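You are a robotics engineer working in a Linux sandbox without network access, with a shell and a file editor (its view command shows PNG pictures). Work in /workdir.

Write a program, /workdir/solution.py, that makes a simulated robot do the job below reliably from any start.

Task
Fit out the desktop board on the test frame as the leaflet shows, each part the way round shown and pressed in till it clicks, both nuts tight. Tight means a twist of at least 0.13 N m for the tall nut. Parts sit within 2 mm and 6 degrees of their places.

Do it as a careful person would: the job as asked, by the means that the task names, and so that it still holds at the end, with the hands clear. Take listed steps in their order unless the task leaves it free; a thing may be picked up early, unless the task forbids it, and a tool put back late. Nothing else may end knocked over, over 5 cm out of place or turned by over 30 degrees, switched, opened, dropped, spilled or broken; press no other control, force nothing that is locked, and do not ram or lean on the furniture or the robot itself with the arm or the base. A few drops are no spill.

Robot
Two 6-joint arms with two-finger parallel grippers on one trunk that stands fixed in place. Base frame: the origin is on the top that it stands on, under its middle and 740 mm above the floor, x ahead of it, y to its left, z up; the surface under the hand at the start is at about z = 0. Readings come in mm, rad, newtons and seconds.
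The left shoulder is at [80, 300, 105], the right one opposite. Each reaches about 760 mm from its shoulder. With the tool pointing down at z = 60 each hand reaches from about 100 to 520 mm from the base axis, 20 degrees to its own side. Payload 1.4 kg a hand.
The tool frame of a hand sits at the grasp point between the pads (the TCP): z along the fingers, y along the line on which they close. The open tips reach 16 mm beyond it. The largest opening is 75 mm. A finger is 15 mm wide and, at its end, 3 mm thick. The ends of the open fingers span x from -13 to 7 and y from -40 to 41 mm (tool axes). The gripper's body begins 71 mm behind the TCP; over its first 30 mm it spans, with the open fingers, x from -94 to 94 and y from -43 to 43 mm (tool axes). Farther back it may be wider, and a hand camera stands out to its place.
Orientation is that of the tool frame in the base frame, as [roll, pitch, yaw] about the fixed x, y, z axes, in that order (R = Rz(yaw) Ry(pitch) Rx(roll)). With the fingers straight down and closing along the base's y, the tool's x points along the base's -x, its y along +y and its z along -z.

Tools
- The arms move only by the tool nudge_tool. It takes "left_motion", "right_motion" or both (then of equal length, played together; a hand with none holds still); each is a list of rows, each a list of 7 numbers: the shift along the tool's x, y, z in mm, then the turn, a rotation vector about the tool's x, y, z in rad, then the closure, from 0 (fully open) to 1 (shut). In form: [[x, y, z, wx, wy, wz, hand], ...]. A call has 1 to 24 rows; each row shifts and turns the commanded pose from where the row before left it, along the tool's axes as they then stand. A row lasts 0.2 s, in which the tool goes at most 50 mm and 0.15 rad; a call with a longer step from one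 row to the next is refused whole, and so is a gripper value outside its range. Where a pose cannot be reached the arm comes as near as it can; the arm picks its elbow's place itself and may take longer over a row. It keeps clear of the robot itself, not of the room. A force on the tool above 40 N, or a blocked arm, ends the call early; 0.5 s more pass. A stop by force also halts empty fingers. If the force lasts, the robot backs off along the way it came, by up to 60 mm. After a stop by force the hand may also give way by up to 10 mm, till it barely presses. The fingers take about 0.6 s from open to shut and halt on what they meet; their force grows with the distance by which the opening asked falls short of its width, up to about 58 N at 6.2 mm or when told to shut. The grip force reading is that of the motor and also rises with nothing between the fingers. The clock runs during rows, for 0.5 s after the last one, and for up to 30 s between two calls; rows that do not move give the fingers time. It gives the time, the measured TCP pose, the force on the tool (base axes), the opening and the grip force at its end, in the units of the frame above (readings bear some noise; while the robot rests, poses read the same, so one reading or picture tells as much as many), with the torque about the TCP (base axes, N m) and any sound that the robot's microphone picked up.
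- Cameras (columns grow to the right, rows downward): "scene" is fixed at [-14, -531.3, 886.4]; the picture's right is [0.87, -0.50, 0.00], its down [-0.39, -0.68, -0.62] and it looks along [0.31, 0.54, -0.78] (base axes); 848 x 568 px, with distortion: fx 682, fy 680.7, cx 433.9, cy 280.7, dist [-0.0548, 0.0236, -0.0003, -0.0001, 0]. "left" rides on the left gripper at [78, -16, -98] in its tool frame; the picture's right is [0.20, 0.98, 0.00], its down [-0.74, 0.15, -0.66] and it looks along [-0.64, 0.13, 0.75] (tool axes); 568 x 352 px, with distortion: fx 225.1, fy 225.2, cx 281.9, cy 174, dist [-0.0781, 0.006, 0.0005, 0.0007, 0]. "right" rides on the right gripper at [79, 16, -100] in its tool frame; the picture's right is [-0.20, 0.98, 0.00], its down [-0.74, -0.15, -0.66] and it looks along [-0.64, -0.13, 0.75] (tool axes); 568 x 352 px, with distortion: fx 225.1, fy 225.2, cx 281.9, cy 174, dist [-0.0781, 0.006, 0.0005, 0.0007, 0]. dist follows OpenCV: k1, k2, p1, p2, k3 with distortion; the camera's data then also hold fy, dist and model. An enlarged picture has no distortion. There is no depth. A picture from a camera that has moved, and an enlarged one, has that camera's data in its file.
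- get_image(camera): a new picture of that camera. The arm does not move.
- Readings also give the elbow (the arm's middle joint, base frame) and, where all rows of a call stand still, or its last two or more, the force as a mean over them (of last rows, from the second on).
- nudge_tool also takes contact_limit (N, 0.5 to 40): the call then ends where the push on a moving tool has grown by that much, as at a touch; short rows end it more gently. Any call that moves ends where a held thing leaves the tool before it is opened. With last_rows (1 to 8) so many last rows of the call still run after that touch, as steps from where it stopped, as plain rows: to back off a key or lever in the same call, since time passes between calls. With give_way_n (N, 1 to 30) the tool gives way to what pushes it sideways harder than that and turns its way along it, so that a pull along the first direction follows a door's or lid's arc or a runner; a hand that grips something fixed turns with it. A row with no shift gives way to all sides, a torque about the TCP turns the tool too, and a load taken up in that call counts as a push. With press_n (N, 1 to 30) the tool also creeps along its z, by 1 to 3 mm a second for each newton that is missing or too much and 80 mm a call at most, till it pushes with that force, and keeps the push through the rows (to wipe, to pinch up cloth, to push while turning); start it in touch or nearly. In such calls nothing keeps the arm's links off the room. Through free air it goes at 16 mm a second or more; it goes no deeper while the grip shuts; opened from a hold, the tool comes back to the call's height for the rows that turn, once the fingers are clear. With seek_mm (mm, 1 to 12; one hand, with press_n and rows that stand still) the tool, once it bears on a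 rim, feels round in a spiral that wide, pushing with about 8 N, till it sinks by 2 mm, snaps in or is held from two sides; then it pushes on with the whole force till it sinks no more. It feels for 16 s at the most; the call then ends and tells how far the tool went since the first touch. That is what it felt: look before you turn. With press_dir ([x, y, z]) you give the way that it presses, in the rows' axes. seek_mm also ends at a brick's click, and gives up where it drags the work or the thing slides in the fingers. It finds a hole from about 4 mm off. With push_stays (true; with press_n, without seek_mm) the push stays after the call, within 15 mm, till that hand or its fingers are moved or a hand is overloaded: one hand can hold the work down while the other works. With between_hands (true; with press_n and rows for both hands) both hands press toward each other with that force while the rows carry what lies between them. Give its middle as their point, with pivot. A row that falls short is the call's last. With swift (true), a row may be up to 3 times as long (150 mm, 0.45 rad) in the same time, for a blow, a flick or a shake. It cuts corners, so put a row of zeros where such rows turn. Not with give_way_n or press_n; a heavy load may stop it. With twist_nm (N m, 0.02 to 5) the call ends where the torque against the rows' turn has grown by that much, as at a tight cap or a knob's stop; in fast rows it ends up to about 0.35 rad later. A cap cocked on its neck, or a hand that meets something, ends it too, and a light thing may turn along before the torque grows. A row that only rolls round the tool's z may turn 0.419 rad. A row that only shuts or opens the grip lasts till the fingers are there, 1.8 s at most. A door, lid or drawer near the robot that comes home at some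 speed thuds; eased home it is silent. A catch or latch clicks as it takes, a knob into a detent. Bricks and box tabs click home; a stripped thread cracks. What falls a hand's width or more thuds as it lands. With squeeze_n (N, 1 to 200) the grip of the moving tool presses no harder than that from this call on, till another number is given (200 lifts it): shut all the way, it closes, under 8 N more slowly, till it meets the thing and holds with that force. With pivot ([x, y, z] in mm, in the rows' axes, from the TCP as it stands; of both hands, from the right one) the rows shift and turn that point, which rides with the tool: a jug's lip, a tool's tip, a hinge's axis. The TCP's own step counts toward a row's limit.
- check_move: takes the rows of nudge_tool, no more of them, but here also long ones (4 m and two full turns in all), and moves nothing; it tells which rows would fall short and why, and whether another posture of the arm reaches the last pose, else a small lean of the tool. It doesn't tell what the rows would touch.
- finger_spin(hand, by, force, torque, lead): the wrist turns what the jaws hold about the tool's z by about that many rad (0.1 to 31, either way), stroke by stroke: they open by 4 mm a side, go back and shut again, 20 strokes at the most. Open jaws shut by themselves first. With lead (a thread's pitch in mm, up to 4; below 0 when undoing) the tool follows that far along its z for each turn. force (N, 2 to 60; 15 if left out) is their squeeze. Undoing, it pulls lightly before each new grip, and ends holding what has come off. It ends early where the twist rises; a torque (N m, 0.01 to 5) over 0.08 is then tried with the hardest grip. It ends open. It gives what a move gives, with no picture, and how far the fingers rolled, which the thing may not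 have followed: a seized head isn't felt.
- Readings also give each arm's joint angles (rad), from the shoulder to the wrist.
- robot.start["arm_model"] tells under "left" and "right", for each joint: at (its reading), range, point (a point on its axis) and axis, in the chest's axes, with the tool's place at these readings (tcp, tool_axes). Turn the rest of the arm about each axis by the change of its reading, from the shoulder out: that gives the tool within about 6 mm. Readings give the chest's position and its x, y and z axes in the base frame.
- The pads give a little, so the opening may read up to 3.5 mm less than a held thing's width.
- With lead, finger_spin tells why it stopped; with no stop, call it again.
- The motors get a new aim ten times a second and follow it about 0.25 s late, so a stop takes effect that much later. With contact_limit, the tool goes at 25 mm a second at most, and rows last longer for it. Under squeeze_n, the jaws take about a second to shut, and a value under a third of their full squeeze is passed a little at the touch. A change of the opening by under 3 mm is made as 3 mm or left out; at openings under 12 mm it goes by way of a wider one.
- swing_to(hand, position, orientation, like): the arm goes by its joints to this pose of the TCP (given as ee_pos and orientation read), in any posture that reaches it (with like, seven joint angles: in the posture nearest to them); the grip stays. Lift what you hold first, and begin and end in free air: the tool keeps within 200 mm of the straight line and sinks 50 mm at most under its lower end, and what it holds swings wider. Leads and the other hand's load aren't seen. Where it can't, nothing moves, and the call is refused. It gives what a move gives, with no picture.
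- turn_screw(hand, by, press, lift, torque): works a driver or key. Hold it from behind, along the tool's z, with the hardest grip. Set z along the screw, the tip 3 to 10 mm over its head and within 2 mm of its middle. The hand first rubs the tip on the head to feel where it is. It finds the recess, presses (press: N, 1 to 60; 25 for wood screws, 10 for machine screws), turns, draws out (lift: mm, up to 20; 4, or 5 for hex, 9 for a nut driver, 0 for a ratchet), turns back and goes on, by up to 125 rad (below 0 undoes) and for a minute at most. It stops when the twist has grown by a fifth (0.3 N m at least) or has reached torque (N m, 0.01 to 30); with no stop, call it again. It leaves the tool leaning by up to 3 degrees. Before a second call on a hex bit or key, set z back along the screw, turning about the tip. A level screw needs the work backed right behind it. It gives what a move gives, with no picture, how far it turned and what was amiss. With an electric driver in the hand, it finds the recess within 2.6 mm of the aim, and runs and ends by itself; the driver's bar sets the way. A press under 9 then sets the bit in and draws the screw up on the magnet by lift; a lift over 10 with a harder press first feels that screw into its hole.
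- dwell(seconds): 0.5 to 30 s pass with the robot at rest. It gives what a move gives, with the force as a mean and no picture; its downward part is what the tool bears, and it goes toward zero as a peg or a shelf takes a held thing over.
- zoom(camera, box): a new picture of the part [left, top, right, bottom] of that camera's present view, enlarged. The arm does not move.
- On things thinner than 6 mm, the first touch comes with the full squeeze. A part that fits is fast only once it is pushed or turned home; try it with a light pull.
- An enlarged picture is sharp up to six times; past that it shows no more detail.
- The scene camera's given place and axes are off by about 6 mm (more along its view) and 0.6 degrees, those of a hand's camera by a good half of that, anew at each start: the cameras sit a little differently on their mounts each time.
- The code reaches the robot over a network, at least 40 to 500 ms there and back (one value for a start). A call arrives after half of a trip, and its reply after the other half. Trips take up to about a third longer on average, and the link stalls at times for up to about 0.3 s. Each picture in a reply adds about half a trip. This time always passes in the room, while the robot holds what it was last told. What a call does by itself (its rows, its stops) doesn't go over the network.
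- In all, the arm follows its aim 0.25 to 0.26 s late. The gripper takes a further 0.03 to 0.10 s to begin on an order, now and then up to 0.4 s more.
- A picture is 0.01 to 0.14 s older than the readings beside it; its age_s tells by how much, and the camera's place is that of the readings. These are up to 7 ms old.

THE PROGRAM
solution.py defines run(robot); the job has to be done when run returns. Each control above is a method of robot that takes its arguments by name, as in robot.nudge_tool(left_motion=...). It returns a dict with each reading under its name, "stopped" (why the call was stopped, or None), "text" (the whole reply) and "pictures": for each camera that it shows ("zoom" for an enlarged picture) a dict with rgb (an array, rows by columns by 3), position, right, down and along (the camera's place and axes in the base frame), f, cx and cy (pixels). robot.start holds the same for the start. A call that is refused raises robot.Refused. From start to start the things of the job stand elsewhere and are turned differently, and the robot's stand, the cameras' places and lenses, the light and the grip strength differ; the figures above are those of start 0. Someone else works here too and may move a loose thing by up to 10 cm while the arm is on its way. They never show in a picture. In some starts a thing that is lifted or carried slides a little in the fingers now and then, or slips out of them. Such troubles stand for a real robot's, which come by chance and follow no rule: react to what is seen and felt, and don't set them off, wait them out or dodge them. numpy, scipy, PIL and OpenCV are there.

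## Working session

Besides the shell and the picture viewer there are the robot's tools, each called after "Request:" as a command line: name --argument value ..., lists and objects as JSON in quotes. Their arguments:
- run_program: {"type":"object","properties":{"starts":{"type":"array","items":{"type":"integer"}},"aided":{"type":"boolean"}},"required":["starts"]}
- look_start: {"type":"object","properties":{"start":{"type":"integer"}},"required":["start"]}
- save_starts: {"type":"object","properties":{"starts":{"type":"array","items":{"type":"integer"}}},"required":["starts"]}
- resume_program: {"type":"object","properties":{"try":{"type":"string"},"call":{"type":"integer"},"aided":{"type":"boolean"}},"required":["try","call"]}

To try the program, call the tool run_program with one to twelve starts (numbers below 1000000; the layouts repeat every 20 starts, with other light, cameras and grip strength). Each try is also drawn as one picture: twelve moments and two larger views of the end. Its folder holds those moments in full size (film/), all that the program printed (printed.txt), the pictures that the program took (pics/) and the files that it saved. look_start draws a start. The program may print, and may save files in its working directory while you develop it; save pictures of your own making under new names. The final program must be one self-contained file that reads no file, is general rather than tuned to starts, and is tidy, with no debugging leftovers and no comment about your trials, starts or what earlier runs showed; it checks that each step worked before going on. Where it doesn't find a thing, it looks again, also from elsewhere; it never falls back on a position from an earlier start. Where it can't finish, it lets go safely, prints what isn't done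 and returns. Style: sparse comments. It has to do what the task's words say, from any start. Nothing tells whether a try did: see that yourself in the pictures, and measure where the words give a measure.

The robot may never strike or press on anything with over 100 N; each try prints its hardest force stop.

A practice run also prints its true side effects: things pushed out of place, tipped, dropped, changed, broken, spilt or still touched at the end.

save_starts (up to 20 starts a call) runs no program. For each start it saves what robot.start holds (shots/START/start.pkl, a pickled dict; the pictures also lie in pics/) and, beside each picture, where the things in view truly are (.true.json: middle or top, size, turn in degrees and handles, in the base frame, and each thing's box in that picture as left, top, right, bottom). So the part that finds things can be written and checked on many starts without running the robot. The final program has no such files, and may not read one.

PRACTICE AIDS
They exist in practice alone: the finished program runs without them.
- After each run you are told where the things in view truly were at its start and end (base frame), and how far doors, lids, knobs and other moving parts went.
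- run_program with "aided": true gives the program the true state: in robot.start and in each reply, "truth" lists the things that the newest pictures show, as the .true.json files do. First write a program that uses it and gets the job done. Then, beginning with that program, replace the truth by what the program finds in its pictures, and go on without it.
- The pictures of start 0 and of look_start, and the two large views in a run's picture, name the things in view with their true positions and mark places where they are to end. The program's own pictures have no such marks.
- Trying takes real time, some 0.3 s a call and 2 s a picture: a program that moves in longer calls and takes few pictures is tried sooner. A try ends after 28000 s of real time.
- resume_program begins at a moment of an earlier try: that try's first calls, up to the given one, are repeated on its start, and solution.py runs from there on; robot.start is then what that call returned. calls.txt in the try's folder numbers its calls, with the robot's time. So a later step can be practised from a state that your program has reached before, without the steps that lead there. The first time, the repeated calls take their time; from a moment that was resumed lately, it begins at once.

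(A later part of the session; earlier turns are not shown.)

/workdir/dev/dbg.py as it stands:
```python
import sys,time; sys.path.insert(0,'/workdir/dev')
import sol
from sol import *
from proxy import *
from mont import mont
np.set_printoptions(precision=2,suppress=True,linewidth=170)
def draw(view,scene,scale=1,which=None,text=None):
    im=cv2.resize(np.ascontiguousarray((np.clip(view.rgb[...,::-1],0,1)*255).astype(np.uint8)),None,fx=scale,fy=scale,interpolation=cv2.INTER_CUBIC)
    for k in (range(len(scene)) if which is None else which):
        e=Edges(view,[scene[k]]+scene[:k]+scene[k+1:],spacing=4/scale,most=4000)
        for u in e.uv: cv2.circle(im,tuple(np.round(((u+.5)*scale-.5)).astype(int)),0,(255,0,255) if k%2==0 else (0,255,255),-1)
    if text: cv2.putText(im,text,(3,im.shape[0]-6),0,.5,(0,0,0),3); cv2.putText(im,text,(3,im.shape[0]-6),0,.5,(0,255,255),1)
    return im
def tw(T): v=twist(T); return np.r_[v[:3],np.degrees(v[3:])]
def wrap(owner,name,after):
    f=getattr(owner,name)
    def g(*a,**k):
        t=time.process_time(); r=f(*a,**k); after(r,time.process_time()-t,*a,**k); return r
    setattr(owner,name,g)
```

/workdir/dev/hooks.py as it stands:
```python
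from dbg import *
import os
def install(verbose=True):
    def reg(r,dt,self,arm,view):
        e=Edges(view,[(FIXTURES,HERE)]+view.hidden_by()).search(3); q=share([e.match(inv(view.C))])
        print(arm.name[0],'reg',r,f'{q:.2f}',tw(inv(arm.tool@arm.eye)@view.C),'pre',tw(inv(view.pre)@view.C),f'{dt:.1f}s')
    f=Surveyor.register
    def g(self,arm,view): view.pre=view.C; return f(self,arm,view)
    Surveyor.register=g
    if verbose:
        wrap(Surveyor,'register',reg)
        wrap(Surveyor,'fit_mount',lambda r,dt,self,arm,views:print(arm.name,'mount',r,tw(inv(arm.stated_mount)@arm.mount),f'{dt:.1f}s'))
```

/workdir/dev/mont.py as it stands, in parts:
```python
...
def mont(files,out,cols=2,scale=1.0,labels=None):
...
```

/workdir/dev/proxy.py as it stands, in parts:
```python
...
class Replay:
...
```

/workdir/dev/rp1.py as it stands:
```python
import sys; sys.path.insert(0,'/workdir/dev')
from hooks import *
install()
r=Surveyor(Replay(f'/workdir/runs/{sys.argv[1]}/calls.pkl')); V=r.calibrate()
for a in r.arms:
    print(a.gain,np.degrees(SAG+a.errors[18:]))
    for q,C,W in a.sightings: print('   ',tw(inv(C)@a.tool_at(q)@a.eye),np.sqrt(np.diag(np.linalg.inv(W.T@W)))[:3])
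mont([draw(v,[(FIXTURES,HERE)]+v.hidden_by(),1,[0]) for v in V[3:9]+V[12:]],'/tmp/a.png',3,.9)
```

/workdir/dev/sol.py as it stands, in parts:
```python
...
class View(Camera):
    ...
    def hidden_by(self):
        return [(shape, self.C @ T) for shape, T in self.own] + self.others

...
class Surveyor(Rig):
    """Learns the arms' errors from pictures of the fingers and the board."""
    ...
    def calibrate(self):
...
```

Request:
run_program --starts '[3,5,7,8,9,11,12,16,17,19]' --aided true

```text
start 3: the program ran to its end; ended at 135 s after 75 calls; force stops 0; side effects: none; picture: runs/008_start3/film.png
truly, at the start (base frame, mm): desktop processor middle [260.0, 275.0, 18.0], turned -90.0 degrees; finned cooler middle [420.0, 296.0, 25.0], turned 87.0 degrees; tall nut middle [312.0, 501.0, 7.0], turned -47.0 degrees; tall nut middle [192.0, 244.0, 7.0], turned 166.0 degrees; cooler fan middle [467.0, 447.0, 16.0], turned 92.0 degrees; red memory stick middle [370.0, 350.0, 24.0], turned -90.0 degrees; red memory stick middle [320.0, 350.0, 24.0], turned -90.0 degrees; graphics card middle [221.0, -97.0, 15.0], turned -85.0 degrees; red test card middle [413.0, -150.0, 36.0], turned -90.0 degrees; power module middle [205.0, -200.0, 14.0], turned 173.0 degrees; beeper middle [197.0, 75.0, 10.0], turned -149.0 degrees; yellow boot stick middle [285.0, -215.0, 32.0], turned -90.0 degrees; desktop leaflet middle [614.0, 296.0, 133.0], turned -90.0 degrees; folded work t-shirt middle [394.0, -489.0, 29.0], turned -89.0 degrees; folded work t-shirt middle [411.0, -484.0, 9.0], turned -91.0 degrees; test frame middle [355.0, 100.0, 29.0], turned -90.0 degrees
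truly, at the end (base frame, mm): desktop processor middle [260.0, 275.0, 18.0], turned -90.0 degrees; finned cooler middle [420.0, 296.0, 25.0], turned 87.0 degrees; tall nut middle [312.0, 501.0, 7.0], turned -47.0 degrees; tall nut middle [192.0, 244.0, 7.0], turned 166.0 degrees; cooler fan middle [467.0, 447.0, 16.0], turned 92.0 degrees; red memory stick middle [370.0, 350.0, 24.0], turned -90.0 degrees; red memory stick middle [320.0, 350.0, 24.0], turned -90.0 degrees; graphics card middle [221.0, -97.0, 15.0], turned -85.0 degrees; red test card middle [413.0, -150.0, 36.0], turned -90.0 degrees; power module middle [205.0, -200.0, 14.0], turned 173.0 degrees; beeper middle [197.0, 75.0, 10.0], turned -149.0 degrees; yellow boot stick middle [285.0, -215.0, 32.0], turned -90.0 degrees; folded work t-shirt middle [394.0, -489.0, 29.0], turned -89.0 degrees; folded work t-shirt middle [411.0, -484.0, 9.0], turned -91.0 degrees; desktop leaflet middle [614.0, 296.0, 133.0], turned -90.0 degrees; test frame middle [355.0, 100.0, 29.0], turned -90.0 degrees
135.4 98.72864818572998 [10, 10]

start 5: the program ran to its end; ended at 154 s after 76 calls; force stops 0; side effects: none; picture: runs/008_start5/film.png
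truly, at the start (base frame, mm): desktop processor middle [260.0, 225.0, 18.0], turned -90.0 degrees; finned cooler middle [440.0, 250.0, 25.0], turned -90.0 degrees; tall nut middle [302.0, 409.0, 15.0], turned 76.0 degrees; tall nut middle [204.0, 223.0, 13.0], turned 131.0 degrees; cooler fan middle [454.0, 400.0, 16.0], turned -124.0 degrees; red memory stick middle [370.0, 300.0, 24.0], turned -90.0 degrees; red memory stick middle [320.0, 300.0, 24.0], turned -90.0 degrees; graphics card middle [217.0, -65.0, 16.0], turned 82.0 degrees; red test card middle [413.0, -200.0, 36.0], turned -90.0 degrees; power module middle [292.0, -108.0, 14.0], turned -18.0 degrees; beeper middle [191.0, 24.0, 6.0], turned -165.0 degrees; yellow boot stick middle [285.0, -265.0, 32.0], turned -90.0 degrees; desktop leaflet middle [627.0, 196.0, 133.0], turned -87.0 degrees; rumpled work t-shirt middle [592.0, -157.0, 44.0], its own corners (two of the hem, then the upper outer ends) [[498.0, -165.0, 3.0], [602.0, -139.0, 2.0], [511.0, -286.0, 12.0], [523.0, -98.0, 1.0]], the middle of its top edge [702.0, -189.0, 5.0], 12% lying open; folded work t-shirt middle [394.0, -539.0, 29.0], turned -89.0 degrees; folded work t-shirt middle [411.0, -534.0, 9.0], turned -91.0 degrees
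truly, at the end (base frame, mm): desktop processor middle [260.0, 225.0, 18.0], turned -90.0 degrees; finned cooler middle [440.0, 250.0, 25.0], turned -90.0 degrees; tall nut middle [302.0, 409.0, 15.0], turned 76.0 degrees; tall nut middle [204.0, 223.0, 13.0], turned 131.0 degrees; cooler fan middle [454.0, 400.0, 16.0], turned -124.0 degrees; red memory stick middle [370.0, 300.0, 24.0], turned -90.0 degrees; red memory stick middle [320.0, 300.0, 24.0], turned -90.0 degrees; graphics card middle [217.0, -65.0, 16.0], turned 82.0 degrees; red test card middle [413.0, -200.0, 36.0], turned -90.0 degrees; power module middle [292.0, -108.0, 14.0], turned -18.0 degrees; beeper middle [191.0, 24.0, 6.0], turned -165.0 degrees; yellow boot stick middle [285.0, -265.0, 32.0], turned -90.0 degrees; test frame middle [355.0, 50.0, 29.0], turned -90.0 degrees; green work board middle [345.0, 50.0, 11.0], turned -90.0 degrees; rumpled work t-shirt middle [592.0, -157.0, 44.0], its own corners (two of the hem, then the upper outer ends) [[498.0, -165.0, 3.0], [602.0, -139.0, 2.0], [511.0, -286.0, 12.0], [523.0, -98.0, 1.0]], the middle of its top edge [702.0, -189.0, 5.0], 12% lying open; desktop leaflet middle [627.0, 196.0, 133.0], turned -87.0 degrees
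153.9 111.77295708656311 [10, 10]

start 7: the program ran to its end; ended at 141 s after 73 calls; force stops 0; side effects: none; picture: runs/008_start7/film.png
truly, at the start (base frame, mm): desktop processor middle [260.0, 125.0, 18.0], turned -90.0 degrees; finned cooler middle [440.0, 150.0, 25.0], turned -90.0 degrees; tall nut middle [224.0, 305.0, 15.0], turned -8.0 degrees; tall nut middle [383.0, 314.0, 15.0], turned 15.0 degrees; cooler fan middle [440.0, 253.0, 16.0], turned 139.0 degrees; red memory stick middle [370.0, 200.0, 24.0], turned -90.0 degrees; red memory stick middle [320.0, 200.0, 24.0], turned -90.0 degrees; graphics card middle [379.0, -398.0, 17.0], turned 71.0 degrees; red test card middle [413.0, -300.0, 36.0], turned -90.0 degrees; power module middle [225.0, -209.0, 14.0], turned 51.0 degrees; beeper middle [403.0, -206.0, 14.0], turned -48.0 degrees; yellow boot stick middle [285.0, -365.0, 32.0], turned -90.0 degrees; rumpled work t-shirt middle [592.0, -257.0, 44.0], its own corners (two of the hem, then the upper outer ends) [[498.0, -265.0, 3.0], [602.0, -239.0, 2.0], [511.0, -386.0, 12.0], [523.0, -198.0, 1.0]], the middle of its top edge [702.0, -289.0, 5.0], 12% lying open; test frame middle [355.0, -50.0, 29.0], turned -90.0 degrees; green work board middle [345.0, -50.0, 11.0], turned -90.0 degrees; desktop leaflet middle [621.0, 86.0, 133.0], turned -91.0 degrees
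truly, at the end (base frame, mm): desktop processor middle [260.0, 125.0, 18.0], turned -90.0 degrees; finned cooler middle [440.0, 150.0, 25.0], turned -90.0 degrees; tall nut middle [224.0, 305.0, 15.0], turned -8.0 degrees; tall nut middle [383.0, 314.0, 15.0], turned 15.0 degrees; cooler fan middle [440.0, 253.0, 16.0], turned 139.0 degrees; red memory stick middle [370.0, 200.0, 24.0], turned -90.0 degrees; red memory stick middle [320.0, 200.0, 24.0], turned -90.0 degrees; graphics card middle [379.0, -398.0, 17.0], turned 71.0 degrees; red test card middle [413.0, -300.0, 36.0], turned -90.0 degrees; power module middle [225.0, -209.0, 14.0], turned 51.0 degrees; beeper middle [403.0, -206.0, 14.0], turned -48.0 degrees; yellow boot stick middle [285.0, -365.0, 32.0], turned -90.0 degrees; rumpled work t-shirt middle [592.0, -257.0, 44.0], its own corners (two of the hem, then the upper outer ends) [[498.0, -265.0, 3.0], [602.0, -239.0, 2.0], [511.0, -386.0, 12.0], [523.0, -198.0, 1.0]], the middle of its top edge [702.0, -289.0, 5.0], 12% lying open; test frame middle [355.0, -50.0, 29.0], turned -90.0 degrees; green work board middle [345.0, -50.0, 11.0], turned -90.0 degrees; desktop leaflet middle [621.0, 86.0, 133.0], turned -91.0 degrees
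140.6 111.22168040275574 [1, 10]

start 8: the program ran to its end; ended at 115 s after 74 calls; force stops 0; side effects: none; picture: runs/008_start8/film.png
truly, at the start (base frame, mm): desktop processor middle [260.0, 75.0, 18.0], turned -90.0 degrees; finned cooler middle [440.0, 100.0, 25.0], turned -90.0 degrees; tall nut middle [219.0, -18.0, 15.0], turned 106.0 degrees; tall nut middle [301.0, 297.0, 7.0], turned 118.0 degrees; cooler fan middle [440.0, 215.0, 16.0], turned -90.0 degrees; red memory stick middle [370.0, 150.0, 24.0], turned -90.0 degrees; red memory stick middle [320.0, 150.0, 24.0], turned -90.0 degrees; graphics card middle [258.0, -304.0, 18.0], turned 2.0 degrees; red test card middle [413.0, -350.0, 36.0], turned -90.0 degrees; power module middle [199.0, -345.0, 13.0], turned -180.0 degrees; beeper middle [186.0, -108.0, 12.0], turned 178.0 degrees; yellow boot stick middle [285.0, -415.0, 32.0], turned -90.0 degrees; rumpled work t-shirt middle [592.0, -307.0, 44.0], its own corners (two of the hem, then the upper outer ends) [[498.0, -315.0, 3.0], [602.0, -289.0, 2.0], [511.0, -436.0, 12.0], [523.0, -248.0, 1.0]], the middle of its top edge [702.0, -339.0, 5.0], 12% lying open; test frame middle [355.0, -100.0, 29.0], turned -90.0 degrees; green work board middle [345.0, -100.0, 11.0], turned -90.0 degrees; desktop leaflet middle [620.0, 44.0, 133.0], turned -88.0 degrees
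truly, at the end (base frame, mm): desktop processor middle [260.0, 75.0, 18.0], turned -90.0 degrees; finned cooler middle [440.0, 100.0, 25.0], turned -90.0 degrees; tall nut middle [219.0, -18.0, 15.0], turned 106.0 degrees; tall nut middle [301.0, 297.0, 7.0], turned 118.0 degrees; cooler fan middle [440.0, 215.0, 16.0], turned -90.0 degrees; red memory stick middle [370.0, 150.0, 24.0], turned -90.0 degrees; red memory stick middle [320.0, 150.0, 24.0], turned -90.0 degrees; graphics card middle [258.0, -304.0, 18.0], turned 2.0 degrees; red test card middle [413.0, -350.0, 36.0], turned -90.0 degrees; power module middle [199.0, -345.0, 13.0], turned -180.0 degrees; beeper middle [186.0, -108.0, 12.0], turned 178.0 degrees; yellow boot stick middle [285.0, -415.0, 32.0], turned -90.0 degrees; test frame middle [355.0, -100.0, 29.0], turned -90.0 degrees; green work board middle [345.0, -100.0, 11.0], turned -90.0 degrees; rumpled work t-shirt middle [592.0, -307.0, 44.0], its own corners (two of the hem, then the upper outer ends) [[498.0, -315.0, 3.0], [602.0, -289.0, 2.0], [511.0, -436.0, 12.0], [523.0, -248.0, 1.0]], the middle of its top edge [702.0, -339.0, 5.0], 12% lying open; desktop leaflet middle [620.0, 44.0, 133.0], turned -88.0 degrees
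114.5 92.77155661582947 [10, 10]

start 9: the program ran to its end; ended at 159 s after 83 calls; force stops 0; side effects: none; picture: runs/008_start9/film.png
truly, at the start (base frame, mm): desktop processor middle [260.0, 75.0, 18.0], turned -90.0 degrees; finned cooler middle [440.0, 100.0, 25.0], turned -90.0 degrees; tall nut middle [354.0, 289.0, 12.0], turned 90.0 degrees; tall nut middle [202.0, 150.0, 12.0], turned -136.0 degrees; cooler fan middle [440.0, 215.0, 16.0], turned -90.0 degrees; red memory stick middle [370.0, 150.0, 24.0], turned -90.0 degrees; red memory stick middle [320.0, 150.0, 24.0], turned -90.0 degrees; graphics card middle [235.0, -325.0, 15.0], turned -58.0 degrees; red test card middle [413.0, -350.0, 36.0], turned -90.0 degrees; power module middle [371.0, -386.0, 14.0], turned -72.0 degrees; beeper middle [473.0, -446.0, 14.0], turned 17.0 degrees; yellow boot stick middle [285.0, -415.0, 32.0], turned -90.0 degrees; rumpled work t-shirt middle [592.0, -307.0, 44.0], its own corners (two of the hem, then the upper outer ends) [[498.0, -315.0, 3.0], [602.0, -289.0, 2.0], [511.0, -436.0, 12.0], [523.0, -248.0, 1.0]], the middle of its top edge [702.0, -339.0, 5.0], 12% lying open; test frame middle [355.0, -100.0, 29.0], turned -90.0 degrees; green work board middle [345.0, -100.0, 11.0], turned -90.0 degrees; desktop leaflet middle [601.0, 49.0, 133.0], turned -90.0 degrees
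truly, at the end (base frame, mm): desktop processor middle [260.0, 75.0, 18.0], turned -90.0 degrees; finned cooler middle [440.0, 100.0, 25.0], turned -90.0 degrees; tall nut middle [354.0, 289.0, 12.0], turned 90.0 degrees; tall nut middle [202.0, 150.0, 12.0], turned -136.0 degrees; cooler fan middle [440.0, 215.0, 16.0], turned -90.0 degrees; red memory stick middle [370.0, 150.0, 24.0], turned -90.0 degrees; red memory stick middle [320.0, 150.0, 24.0], turned -90.0 degrees; graphics card middle [235.0, -325.0, 15.0], turned -58.0 degrees; red test card middle [413.0, -350.0, 36.0], turned -90.0 degrees; power module middle [371.0, -386.0, 14.0], turned -72.0 degrees; beeper middle [473.0, -446.0, 14.0], turned 17.0 degrees; folded work t-shirt middle [411.0, -684.0, 9.0], turned -91.0 degrees; folded work t-shirt middle [394.0, -689.0, 29.0], turned -89.0 degrees; rumpled work t-shirt middle [592.0, -307.0, 44.0], its own corners (two of the hem, then the upper outer ends) [[498.0, -315.0, 3.0], [602.0, -289.0, 2.0], [511.0, -436.0, 12.0], [523.0, -248.0, 1.0]], the middle of its top edge [702.0, -339.0, 5.0], 12% lying open; test frame middle [355.0, -100.0, 29.0], turned -90.0 degrees; green work board middle [345.0, -100.0, 11.0], turned -90.0 degrees
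158.2 115.43678975105286 [9, 10]

start 11: the program ran to its end; ended at 137 s after 80 calls; force stops 0; side effects: none; picture: runs/008_start11/film.png
truly, at the start (base frame, mm): desktop processor middle [260.0, 75.0, 18.0], turned -90.0 degrees; finned cooler middle [440.0, 100.0, 25.0], turned -90.0 degrees; tall nut middle [202.0, -54.0, 12.0], turned 168.0 degrees; tall nut middle [237.0, 299.0, 7.0], turned 56.0 degrees; cooler fan middle [419.0, 194.0, 16.0], turned 66.0 degrees; red memory stick middle [370.0, 150.0, 24.0], turned -90.0 degrees; red memory stick middle [320.0, 150.0, 24.0], turned -90.0 degrees; graphics card middle [413.0, -330.0, 19.0], turned -73.0 degrees; red test card middle [425.0, -382.0, 14.0], turned -90.0 degrees; power module middle [206.0, -445.0, 14.0], turned 168.0 degrees; beeper middle [335.0, -391.0, 14.0], turned -52.0 degrees; yellow boot stick middle [285.0, -415.0, 32.0], turned -90.0 degrees; rumpled work t-shirt middle [592.0, -307.0, 44.0], its own corners (two of the hem, then the upper outer ends) [[498.0, -315.0, 3.0], [602.0, -289.0, 2.0], [511.0, -436.0, 12.0], [523.0, -248.0, 1.0]], the middle of its top edge [702.0, -339.0, 5.0], 12% lying open; test frame middle [355.0, -100.0, 29.0], turned -90.0 degrees; green work board middle [345.0, -100.0, 11.0], turned -90.0 degrees; desktop leaflet middle [623.0, 29.0, 133.0], turned -87.0 degrees
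truly, at the end (base frame, mm): desktop processor middle [260.0, 75.0, 18.0], turned -90.0 degrees; finned cooler middle [440.0, 100.0, 25.0], turned -90.0 degrees; tall nut middle [202.0, -54.0, 12.0], turned 168.0 degrees; tall nut middle [237.0, 299.0, 7.0], turned 56.0 degrees; cooler fan middle [419.0, 194.0, 16.0], turned 66.0 degrees; red memory stick middle [370.0, 150.0, 24.0], turned -90.0 degrees; red memory stick middle [320.0, 150.0, 24.0], turned -90.0 degrees; graphics card middle [413.0, -330.0, 19.0], turned -73.0 degrees; red test card middle [425.0, -382.0, 14.0], turned -90.0 degrees; power module middle [206.0, -445.0, 14.0], turned 168.0 degrees; beeper middle [335.0, -391.0, 14.0], turned -52.0 degrees; yellow boot stick middle [285.0, -415.0, 32.0], turned -90.0 degrees; folded work t-shirt middle [411.0, -684.0, 9.0], turned -91.0 degrees; folded work t-shirt middle [394.0, -689.0, 29.0], turned -89.0 degrees; rumpled work t-shirt middle [592.0, -307.0, 44.0], its own corners (two of the hem, then the upper outer ends) [[498.0, -315.0, 3.0], [602.0, -289.0, 2.0], [511.0, -436.0, 12.0], [523.0, -248.0, 1.0]], the middle of its top edge [702.0, -339.0, 5.0], 12% lying open; test frame middle [355.0, -100.0, 29.0], turned -90.0 degrees
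136.2 102.60158467292786 [10, 10]

start 12: the program ran to its end; ended at 130 s after 73 calls; force stops 0; side effects: none; picture: runs/008_start12/film.png
truly, at the start (base frame, mm): desktop processor middle [260.0, 125.0, 18.0], turned -90.0 degrees; finned cooler middle [457.0, 133.0, 25.0], turned 85.0 degrees; tall nut middle [210.0, -27.0, 15.0], turned 178.0 degrees; tall nut middle [231.0, 307.0, 15.0], turned 143.0 degrees; cooler fan middle [460.0, 288.0, 16.0], turned -169.0 degrees; red memory stick middle [370.0, 200.0, 24.0], turned -90.0 degrees; red memory stick middle [320.0, 200.0, 24.0], turned -90.0 degrees; graphics card middle [196.0, -344.0, 15.0], turned -177.0 degrees; red test card middle [413.0, -300.0, 36.0], turned -90.0 degrees; beeper middle [194.0, -55.0, 10.0], turned 157.0 degrees; yellow boot stick middle [285.0, -365.0, 32.0], turned -90.0 degrees; rumpled work t-shirt middle [592.0, -257.0, 44.0], its own corners (two of the hem, then the upper outer ends) [[498.0, -265.0, 3.0], [602.0, -239.0, 2.0], [511.0, -386.0, 12.0], [523.0, -198.0, 1.0]], the middle of its top edge [702.0, -289.0, 5.0], 12% lying open; test frame middle [355.0, -50.0, 29.0], turned -90.0 degrees; green work board middle [345.0, -50.0, 11.0], turned -90.0 degrees; desktop leaflet middle [609.0, 86.0, 133.0], turned -91.0 degrees; folded work t-shirt middle [394.0, -639.0, 29.0], turned -89.0 degrees
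truly, at the end (base frame, mm): desktop processor middle [260.0, 125.0, 18.0], turned -90.0 degrees; finned cooler middle [457.0, 133.0, 25.0], turned 85.0 degrees; tall nut middle [210.0, -27.0, 15.0], turned 178.0 degrees; tall nut middle [231.0, 307.0, 15.0], turned 143.0 degrees; cooler fan middle [460.0, 288.0, 16.0], turned -169.0 degrees; red memory stick middle [370.0, 200.0, 24.0], turned -90.0 degrees; red memory stick middle [320.0, 200.0, 24.0], turned -90.0 degrees; graphics card middle [196.0, -344.0, 15.0], turned -177.0 degrees; red test card middle [413.0, -300.0, 36.0], turned -90.0 degrees; power module middle [270.0, -218.0, 14.0], turned 79.0 degrees; beeper middle [194.0, -55.0, 10.0], turned 157.0 degrees; yellow boot stick middle [285.0, -365.0, 32.0], turned -90.0 degrees; test frame middle [355.0, -50.0, 29.0], turned -90.0 degrees; green work board middle [345.0, -50.0, 11.0], turned -90.0 degrees; rumpled work t-shirt middle [592.0, -257.0, 44.0], its own corners (two of the hem, then the upper outer ends) [[498.0, -265.0, 3.0], [602.0, -239.0, 2.0], [511.0, -386.0, 12.0], [523.0, -198.0, 1.0]], the middle of its top edge [702.0, -289.0, 5.0], 12% lying open; folded work t-shirt middle [411.0, -634.0, 9.0], turned -91.0 degrees
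129.2 97.27802109718323 [10, 10]

start 16: the program ran to its end; ended at 117 s after 74 calls; force stops 0; side effects: none; picture: runs/008_start16/film.png
truly, at the start (base frame, mm): desktop processor middle [210.0, 125.0, 18.0], turned -90.0 degrees; finned cooler middle [390.0, 150.0, 25.0], turned -90.0 degrees; tall nut middle [150.0, 325.0, 12.0], turned 155.0 degrees; cooler fan middle [381.0, 298.0, 16.0], turned 97.0 degrees; red memory stick middle [320.0, 200.0, 24.0], turned -90.0 degrees; red memory stick middle [270.0, 200.0, 24.0], turned -90.0 degrees; graphics card middle [219.0, -221.0, 14.0], turned 159.0 degrees; red test card middle [363.0, -300.0, 36.0], turned -90.0 degrees; power module middle [321.0, -335.0, 14.0], turned 89.0 degrees; beeper middle [144.0, -21.0, 6.0], turned -60.0 degrees; yellow boot stick middle [235.0, -365.0, 32.0], turned -90.0 degrees; rumpled work t-shirt middle [542.0, -257.0, 44.0], its own corners (two of the hem, then the upper outer ends) [[448.0, -265.0, 3.0], [552.0, -239.0, 2.0], [461.0, -386.0, 12.0], [473.0, -198.0, 1.0]], the middle of its top edge [652.0, -289.0, 5.0], 12% lying open; desktop leaflet middle [575.0, 193.0, 133.0], turned -87.0 degrees; test frame middle [305.0, -50.0, 29.0], turned -90.0 degrees; green work board middle [295.0, -50.0, 11.0], turned -90.0 degrees; folded work t-shirt middle [361.0, -634.0, 9.0], turned -91.0 degrees
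truly, at the end (base frame, mm): desktop processor middle [210.0, 125.0, 18.0], turned -90.0 degrees; finned cooler middle [390.0, 150.0, 25.0], turned -90.0 degrees; tall nut middle [150.0, 325.0, 12.0], turned 155.0 degrees; tall nut middle [124.0, 254.0, 7.0], turned -5.0 degrees; cooler fan middle [381.0, 298.0, 16.0], turned 97.0 degrees; red memory stick middle [320.0, 200.0, 24.0], turned -90.0 degrees; red memory stick middle [270.0, 200.0, 24.0], turned -90.0 degrees; graphics card middle [219.0, -221.0, 14.0], turned 159.0 degrees; red test card middle [363.0, -300.0, 36.0], turned -90.0 degrees; power module middle [321.0, -335.0, 14.0], turned 90.0 degrees; beeper middle [144.0, -21.0, 6.0], turned -60.0 degrees; yellow boot stick middle [235.0, -365.0, 32.0], turned -90.0 degrees; test frame middle [305.0, -50.0, 29.0], turned -90.0 degrees; green work board middle [295.0, -50.0, 11.0], turned -90.0 degrees; desktop leaflet middle [575.0, 193.0, 133.0], turned -87.0 degrees; rumpled work t-shirt middle [542.0, -257.0, 44.0], its own corners (two of the hem, then the upper outer ends) [[448.0, -265.0, 3.0], [552.0, -239.0, 2.0], [461.0, -386.0, 12.0], [473.0, -198.0, 1.0]], the middle of its top edge [652.0, -289.0, 5.0], 12% lying open
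117.2 97.46149587631226 [10, 10]

start 17: the program ran to its end; ended at 121 s after 73 calls; force stops 0; side effects: none; picture: runs/008_start17/film.png
truly, at the start (base frame, mm): desktop processor middle [210.0, 125.0, 18.0], turned -90.0 degrees; finned cooler middle [408.0, 119.0, 25.0], turned 178.0 degrees; tall nut middle [165.0, 254.0, 15.0], turned -172.0 degrees; tall nut middle [358.0, 320.0, 15.0], turned 127.0 degrees; cooler fan middle [423.0, 242.0, 16.0], turned 163.0 degrees; red memory stick middle [320.0, 200.0, 24.0], turned -90.0 degrees; red memory stick middle [270.0, 200.0, 24.0], turned -90.0 degrees; graphics card middle [260.0, -325.0, 18.0], turned 72.0 degrees; red test card middle [363.0, -300.0, 36.0], turned -90.0 degrees; power module middle [348.0, -410.0, 14.0], turned 79.0 degrees; beeper middle [175.0, -207.0, 14.0], turned 1.0 degrees; yellow boot stick middle [235.0, -365.0, 32.0], turned -90.0 degrees; rumpled work t-shirt middle [542.0, -257.0, 44.0], its own corners (two of the hem, then the upper outer ends) [[448.0, -265.0, 3.0], [552.0, -239.0, 2.0], [461.0, -386.0, 12.0], [473.0, -198.0, 1.0]], the middle of its top edge [652.0, -289.0, 5.0], 12% lying open; desktop leaflet middle [573.0, 160.0, 133.0], turned -88.0 degrees; test frame middle [305.0, -50.0, 29.0], turned -90.0 degrees; green work board middle [295.0, -50.0, 11.0], turned -90.0 degrees
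truly, at the end (base frame, mm): desktop processor middle [210.0, 125.0, 18.0], turned -90.0 degrees; finned cooler middle [408.0, 119.0, 25.0], turned 178.0 degrees; tall nut middle [165.0, 254.0, 15.0], turned -172.0 degrees; tall nut middle [358.0, 320.0, 15.0], turned 127.0 degrees; cooler fan middle [423.0, 242.0, 16.0], turned 163.0 degrees; red memory stick middle [320.0, 200.0, 24.0], turned -90.0 degrees; red memory stick middle [270.0, 200.0, 24.0], turned -90.0 degrees; graphics card middle [260.0, -325.0, 18.0], turned 72.0 degrees; red test card middle [363.0, -300.0, 36.0], turned -90.0 degrees; power module middle [348.0, -410.0, 14.0], turned 79.0 degrees; beeper middle [175.0, -207.0, 14.0], turned 1.0 degrees; yellow boot stick middle [235.0, -365.0, 32.0], turned -90.0 degrees; test frame middle [305.0, -50.0, 29.0], turned -90.0 degrees; green work board middle [295.0, -50.0, 11.0], turned -90.0 degrees; rumpled work t-shirt middle [542.0, -257.0, 44.0], its own corners (two of the hem, then the upper outer ends) [[448.0, -265.0, 3.0], [552.0, -239.0, 2.0], [461.0, -386.0, 12.0], [473.0, -198.0, 1.0]], the middle of its top edge [652.0, -289.0, 5.0], 12% lying open; desktop leaflet middle [573.0, 160.0, 133.0], turned -88.0 degrees
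120.6 99.12199354171753 [10, 10]

start 19: the program ran to its end; ended at 121 s after 74 calls; force stops 0; side effects: none; picture: runs/008_start19/film.png
truly, at the start (base frame, mm): desktop processor middle [260.0, 175.0, 18.0], turned -90.0 degrees; finned cooler middle [455.0, 207.0, 25.0], turned -173.0 degrees; tall nut middle [275.0, 396.0, 7.0], turned -45.0 degrees; tall nut middle [330.0, 386.0, 12.0], turned 67.0 degrees; cooler fan middle [440.0, 315.0, 16.0], turned -90.0 degrees; red memory stick middle [370.0, 250.0, 24.0], turned -90.0 degrees; red memory stick middle [320.0, 250.0, 24.0], turned -90.0 degrees; graphics card middle [278.0, -173.0, 20.0], turned -69.0 degrees; red test card middle [413.0, -250.0, 36.0], turned -90.0 degrees; power module middle [453.0, -301.0, 27.0], turned -118.0 degrees; yellow boot stick middle [285.0, -315.0, 32.0], turned -90.0 degrees; rumpled work t-shirt middle [592.0, -207.0, 44.0], its own corners (two of the hem, then the upper outer ends) [[498.0, -215.0, 3.0], [602.0, -189.0, 2.0], [511.0, -336.0, 12.0], [523.0, -148.0, 1.0]], the middle of its top edge [702.0, -239.0, 5.0], 12% lying open; desktop leaflet middle [636.0, 221.0, 133.0], turned -90.0 degrees; folded work t-shirt middle [394.0, -589.0, 29.0], turned -89.0 degrees; folded work t-shirt middle [411.0, -584.0, 9.0], turned -91.0 degrees; test frame middle [355.0, 0.0, 29.0], turned -90.0 degrees
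truly, at the end (base frame, mm): desktop processor middle [260.0, 175.0, 18.0], turned -90.0 degrees; finned cooler middle [455.0, 207.0, 25.0], turned -173.0 degrees; tall nut middle [275.0, 396.0, 7.0], turned -45.0 degrees; tall nut middle [330.0, 386.0, 12.0], turned 67.0 degrees; cooler fan middle [440.0, 315.0, 16.0], turned -90.0 degrees; red memory stick middle [370.0, 250.0, 24.0], turned -90.0 degrees; red memory stick middle [320.0, 250.0, 24.0], turned -90.0 degrees; graphics card middle [278.0, -173.0, 20.0], turned -69.0 degrees; red test card middle [413.0, -250.0, 36.0], turned -90.0 degrees; power module middle [453.0, -301.0, 27.0], turned -118.0 degrees; beeper middle [234.0, -206.0, 14.0], turned -151.0 degrees; yellow boot stick middle [285.0, -315.0, 32.0], turned -90.0 degrees; test frame middle [355.0, 0.0, 29.0], turned -90.0 degrees; green work board middle [345.0, 0.0, 11.0], turned -90.0 degrees; rumpled work t-shirt middle [592.0, -207.0, 44.0], its own corners (two of the hem, then the upper outer ends) [[498.0, -215.0, 3.0], [602.0, -189.0, 2.0], [511.0, -336.0, 12.0], [523.0, -148.0, 1.0]], the middle of its top edge [702.0, -239.0, 5.0], 12% lying open; folded work t-shirt middle [394.0, -589.0, 29.0], turned -89.0 degrees
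120.3 95.02753925323486 [10, 10]
```

```bash
cd /workdir
rm -f /tmp/a.png; python3 dev/rp1.py 008_start9 2>&1 | head -12; python3 dev/rp1.py 008_start7 2>&1 | head -6
cat > /tmp/t.py <<'E'
import sys; sys.path.insert(0,'/workdir/dev')
from hooks import *
out=[]
def reg(r,dt,self,arm,view):
    out.append(draw(view,[(FIXTURES,HERE)]+view.hidden_by(),1,[0]))
    if len(out)==3: mont(out,'/tmp/a.png',3,.9); sys.exit()
wrap(Surveyor,'register',reg)
Surveyor(Replay('/workdir/runs/008_start7/calls.pkl')).calibrate()
E
rm -f /tmp/a.png; python3 /tmp/t.py
```

```text
left mount True [ 2.31 -6.26 -7.15  0.1  -0.03 -0.01] 0.3s
l reg False 0.28 [0. 0. 0. 0. 0. 0.] pre [0. 0. 0. 0. 0. 0.] 0.5s
left mount True [ 1.86 -6.3  -7.67  0.09  0.14 -0.02] 0.3s
l reg True 0.73 [ 1.07 -0.29 -0.35 -0.02 -0.17  0.  ] pre [ 43.3  -13.44 -64.77  -0.84  -8.45   0.67] 0.3s
l reg True 0.83 [-0.05  0.18 -0.04  0.03 -0.02 -0.11] pre [-14.77  19.11  11.98   0.31   2.28  -0.17] 0.6s
l reg False 0.35 [0. 0. 0. 0. 0. 0.] pre [0. 0. 0. 0. 0. 0.] 0.1s
l reg True 0.77 [-0.01  0.18 -0.4  -0.02  0.03 -0.05] pre [ 0.83  0.89 -5.46 -0.21 -0.49 -0.17] 0.1s
l reg True 0.80 [ 0.1  -0.62 -0.33 -0.07 -0.03  0.16] pre [ 0.41 -0.87 -0.55 -0.09 -0.06  0.21] 0.1s
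l reg True 0.71 [ 0.45 -0.41 -0.34 -0.1  -0.03 -0.05] pre [ 0.96 -0.6  -0.59 -0.13 -0.01 -0.06] 0.1s
l reg True 0.92 [ 0.13 -1.1  -0.68 -0.2  -0.08  0.06] pre [ 0.16 -1.41 -0.8  -0.2  -0.09  0.05] 0.1s
l reg True 0.91 [ 0.4  -0.14  0.96 -0.06  0.17 -0.05] pre [ 0.95 -0.19  1.12 -0.08  0.21 -0.03] 0.1s
l reg True 0.73 [-0.47  1.19 -0.28  0.04 -0.06  0.09] pre [-0.49  1.72 -0.62  0.05 -0.08  0.12] 0.1s
left mount True [ 1.2   3.24  4.48 -0.08 -0.13  0.09] 0.3s
l reg True 0.55 [-1.34  1.53  0.63  0.17  0.2  -0.07] pre [-17.84  16.3   -5.17   3.11   0.9   -2.02] 0.7s
l reg False 0.24 [0. 0. 0. 0. 0. 0.] pre [0. 0. 0. 0. 0. 0.] 0.8s
l reg False 0.25 [0. 0. 0. 0. 0. 0.] pre [0. 0. 0. 0. 0. 0.] 0.8s
l reg False 0.21 [0. 0. 0. 0. 0. 0.] pre [0. 0. 0. 0. 0. 0.] 0.7s
l reg False 0.26 [0. 0. 0. 0. 0. 0.] pre [0. 0. 0. 0. 0. 0.] 0.5s
```

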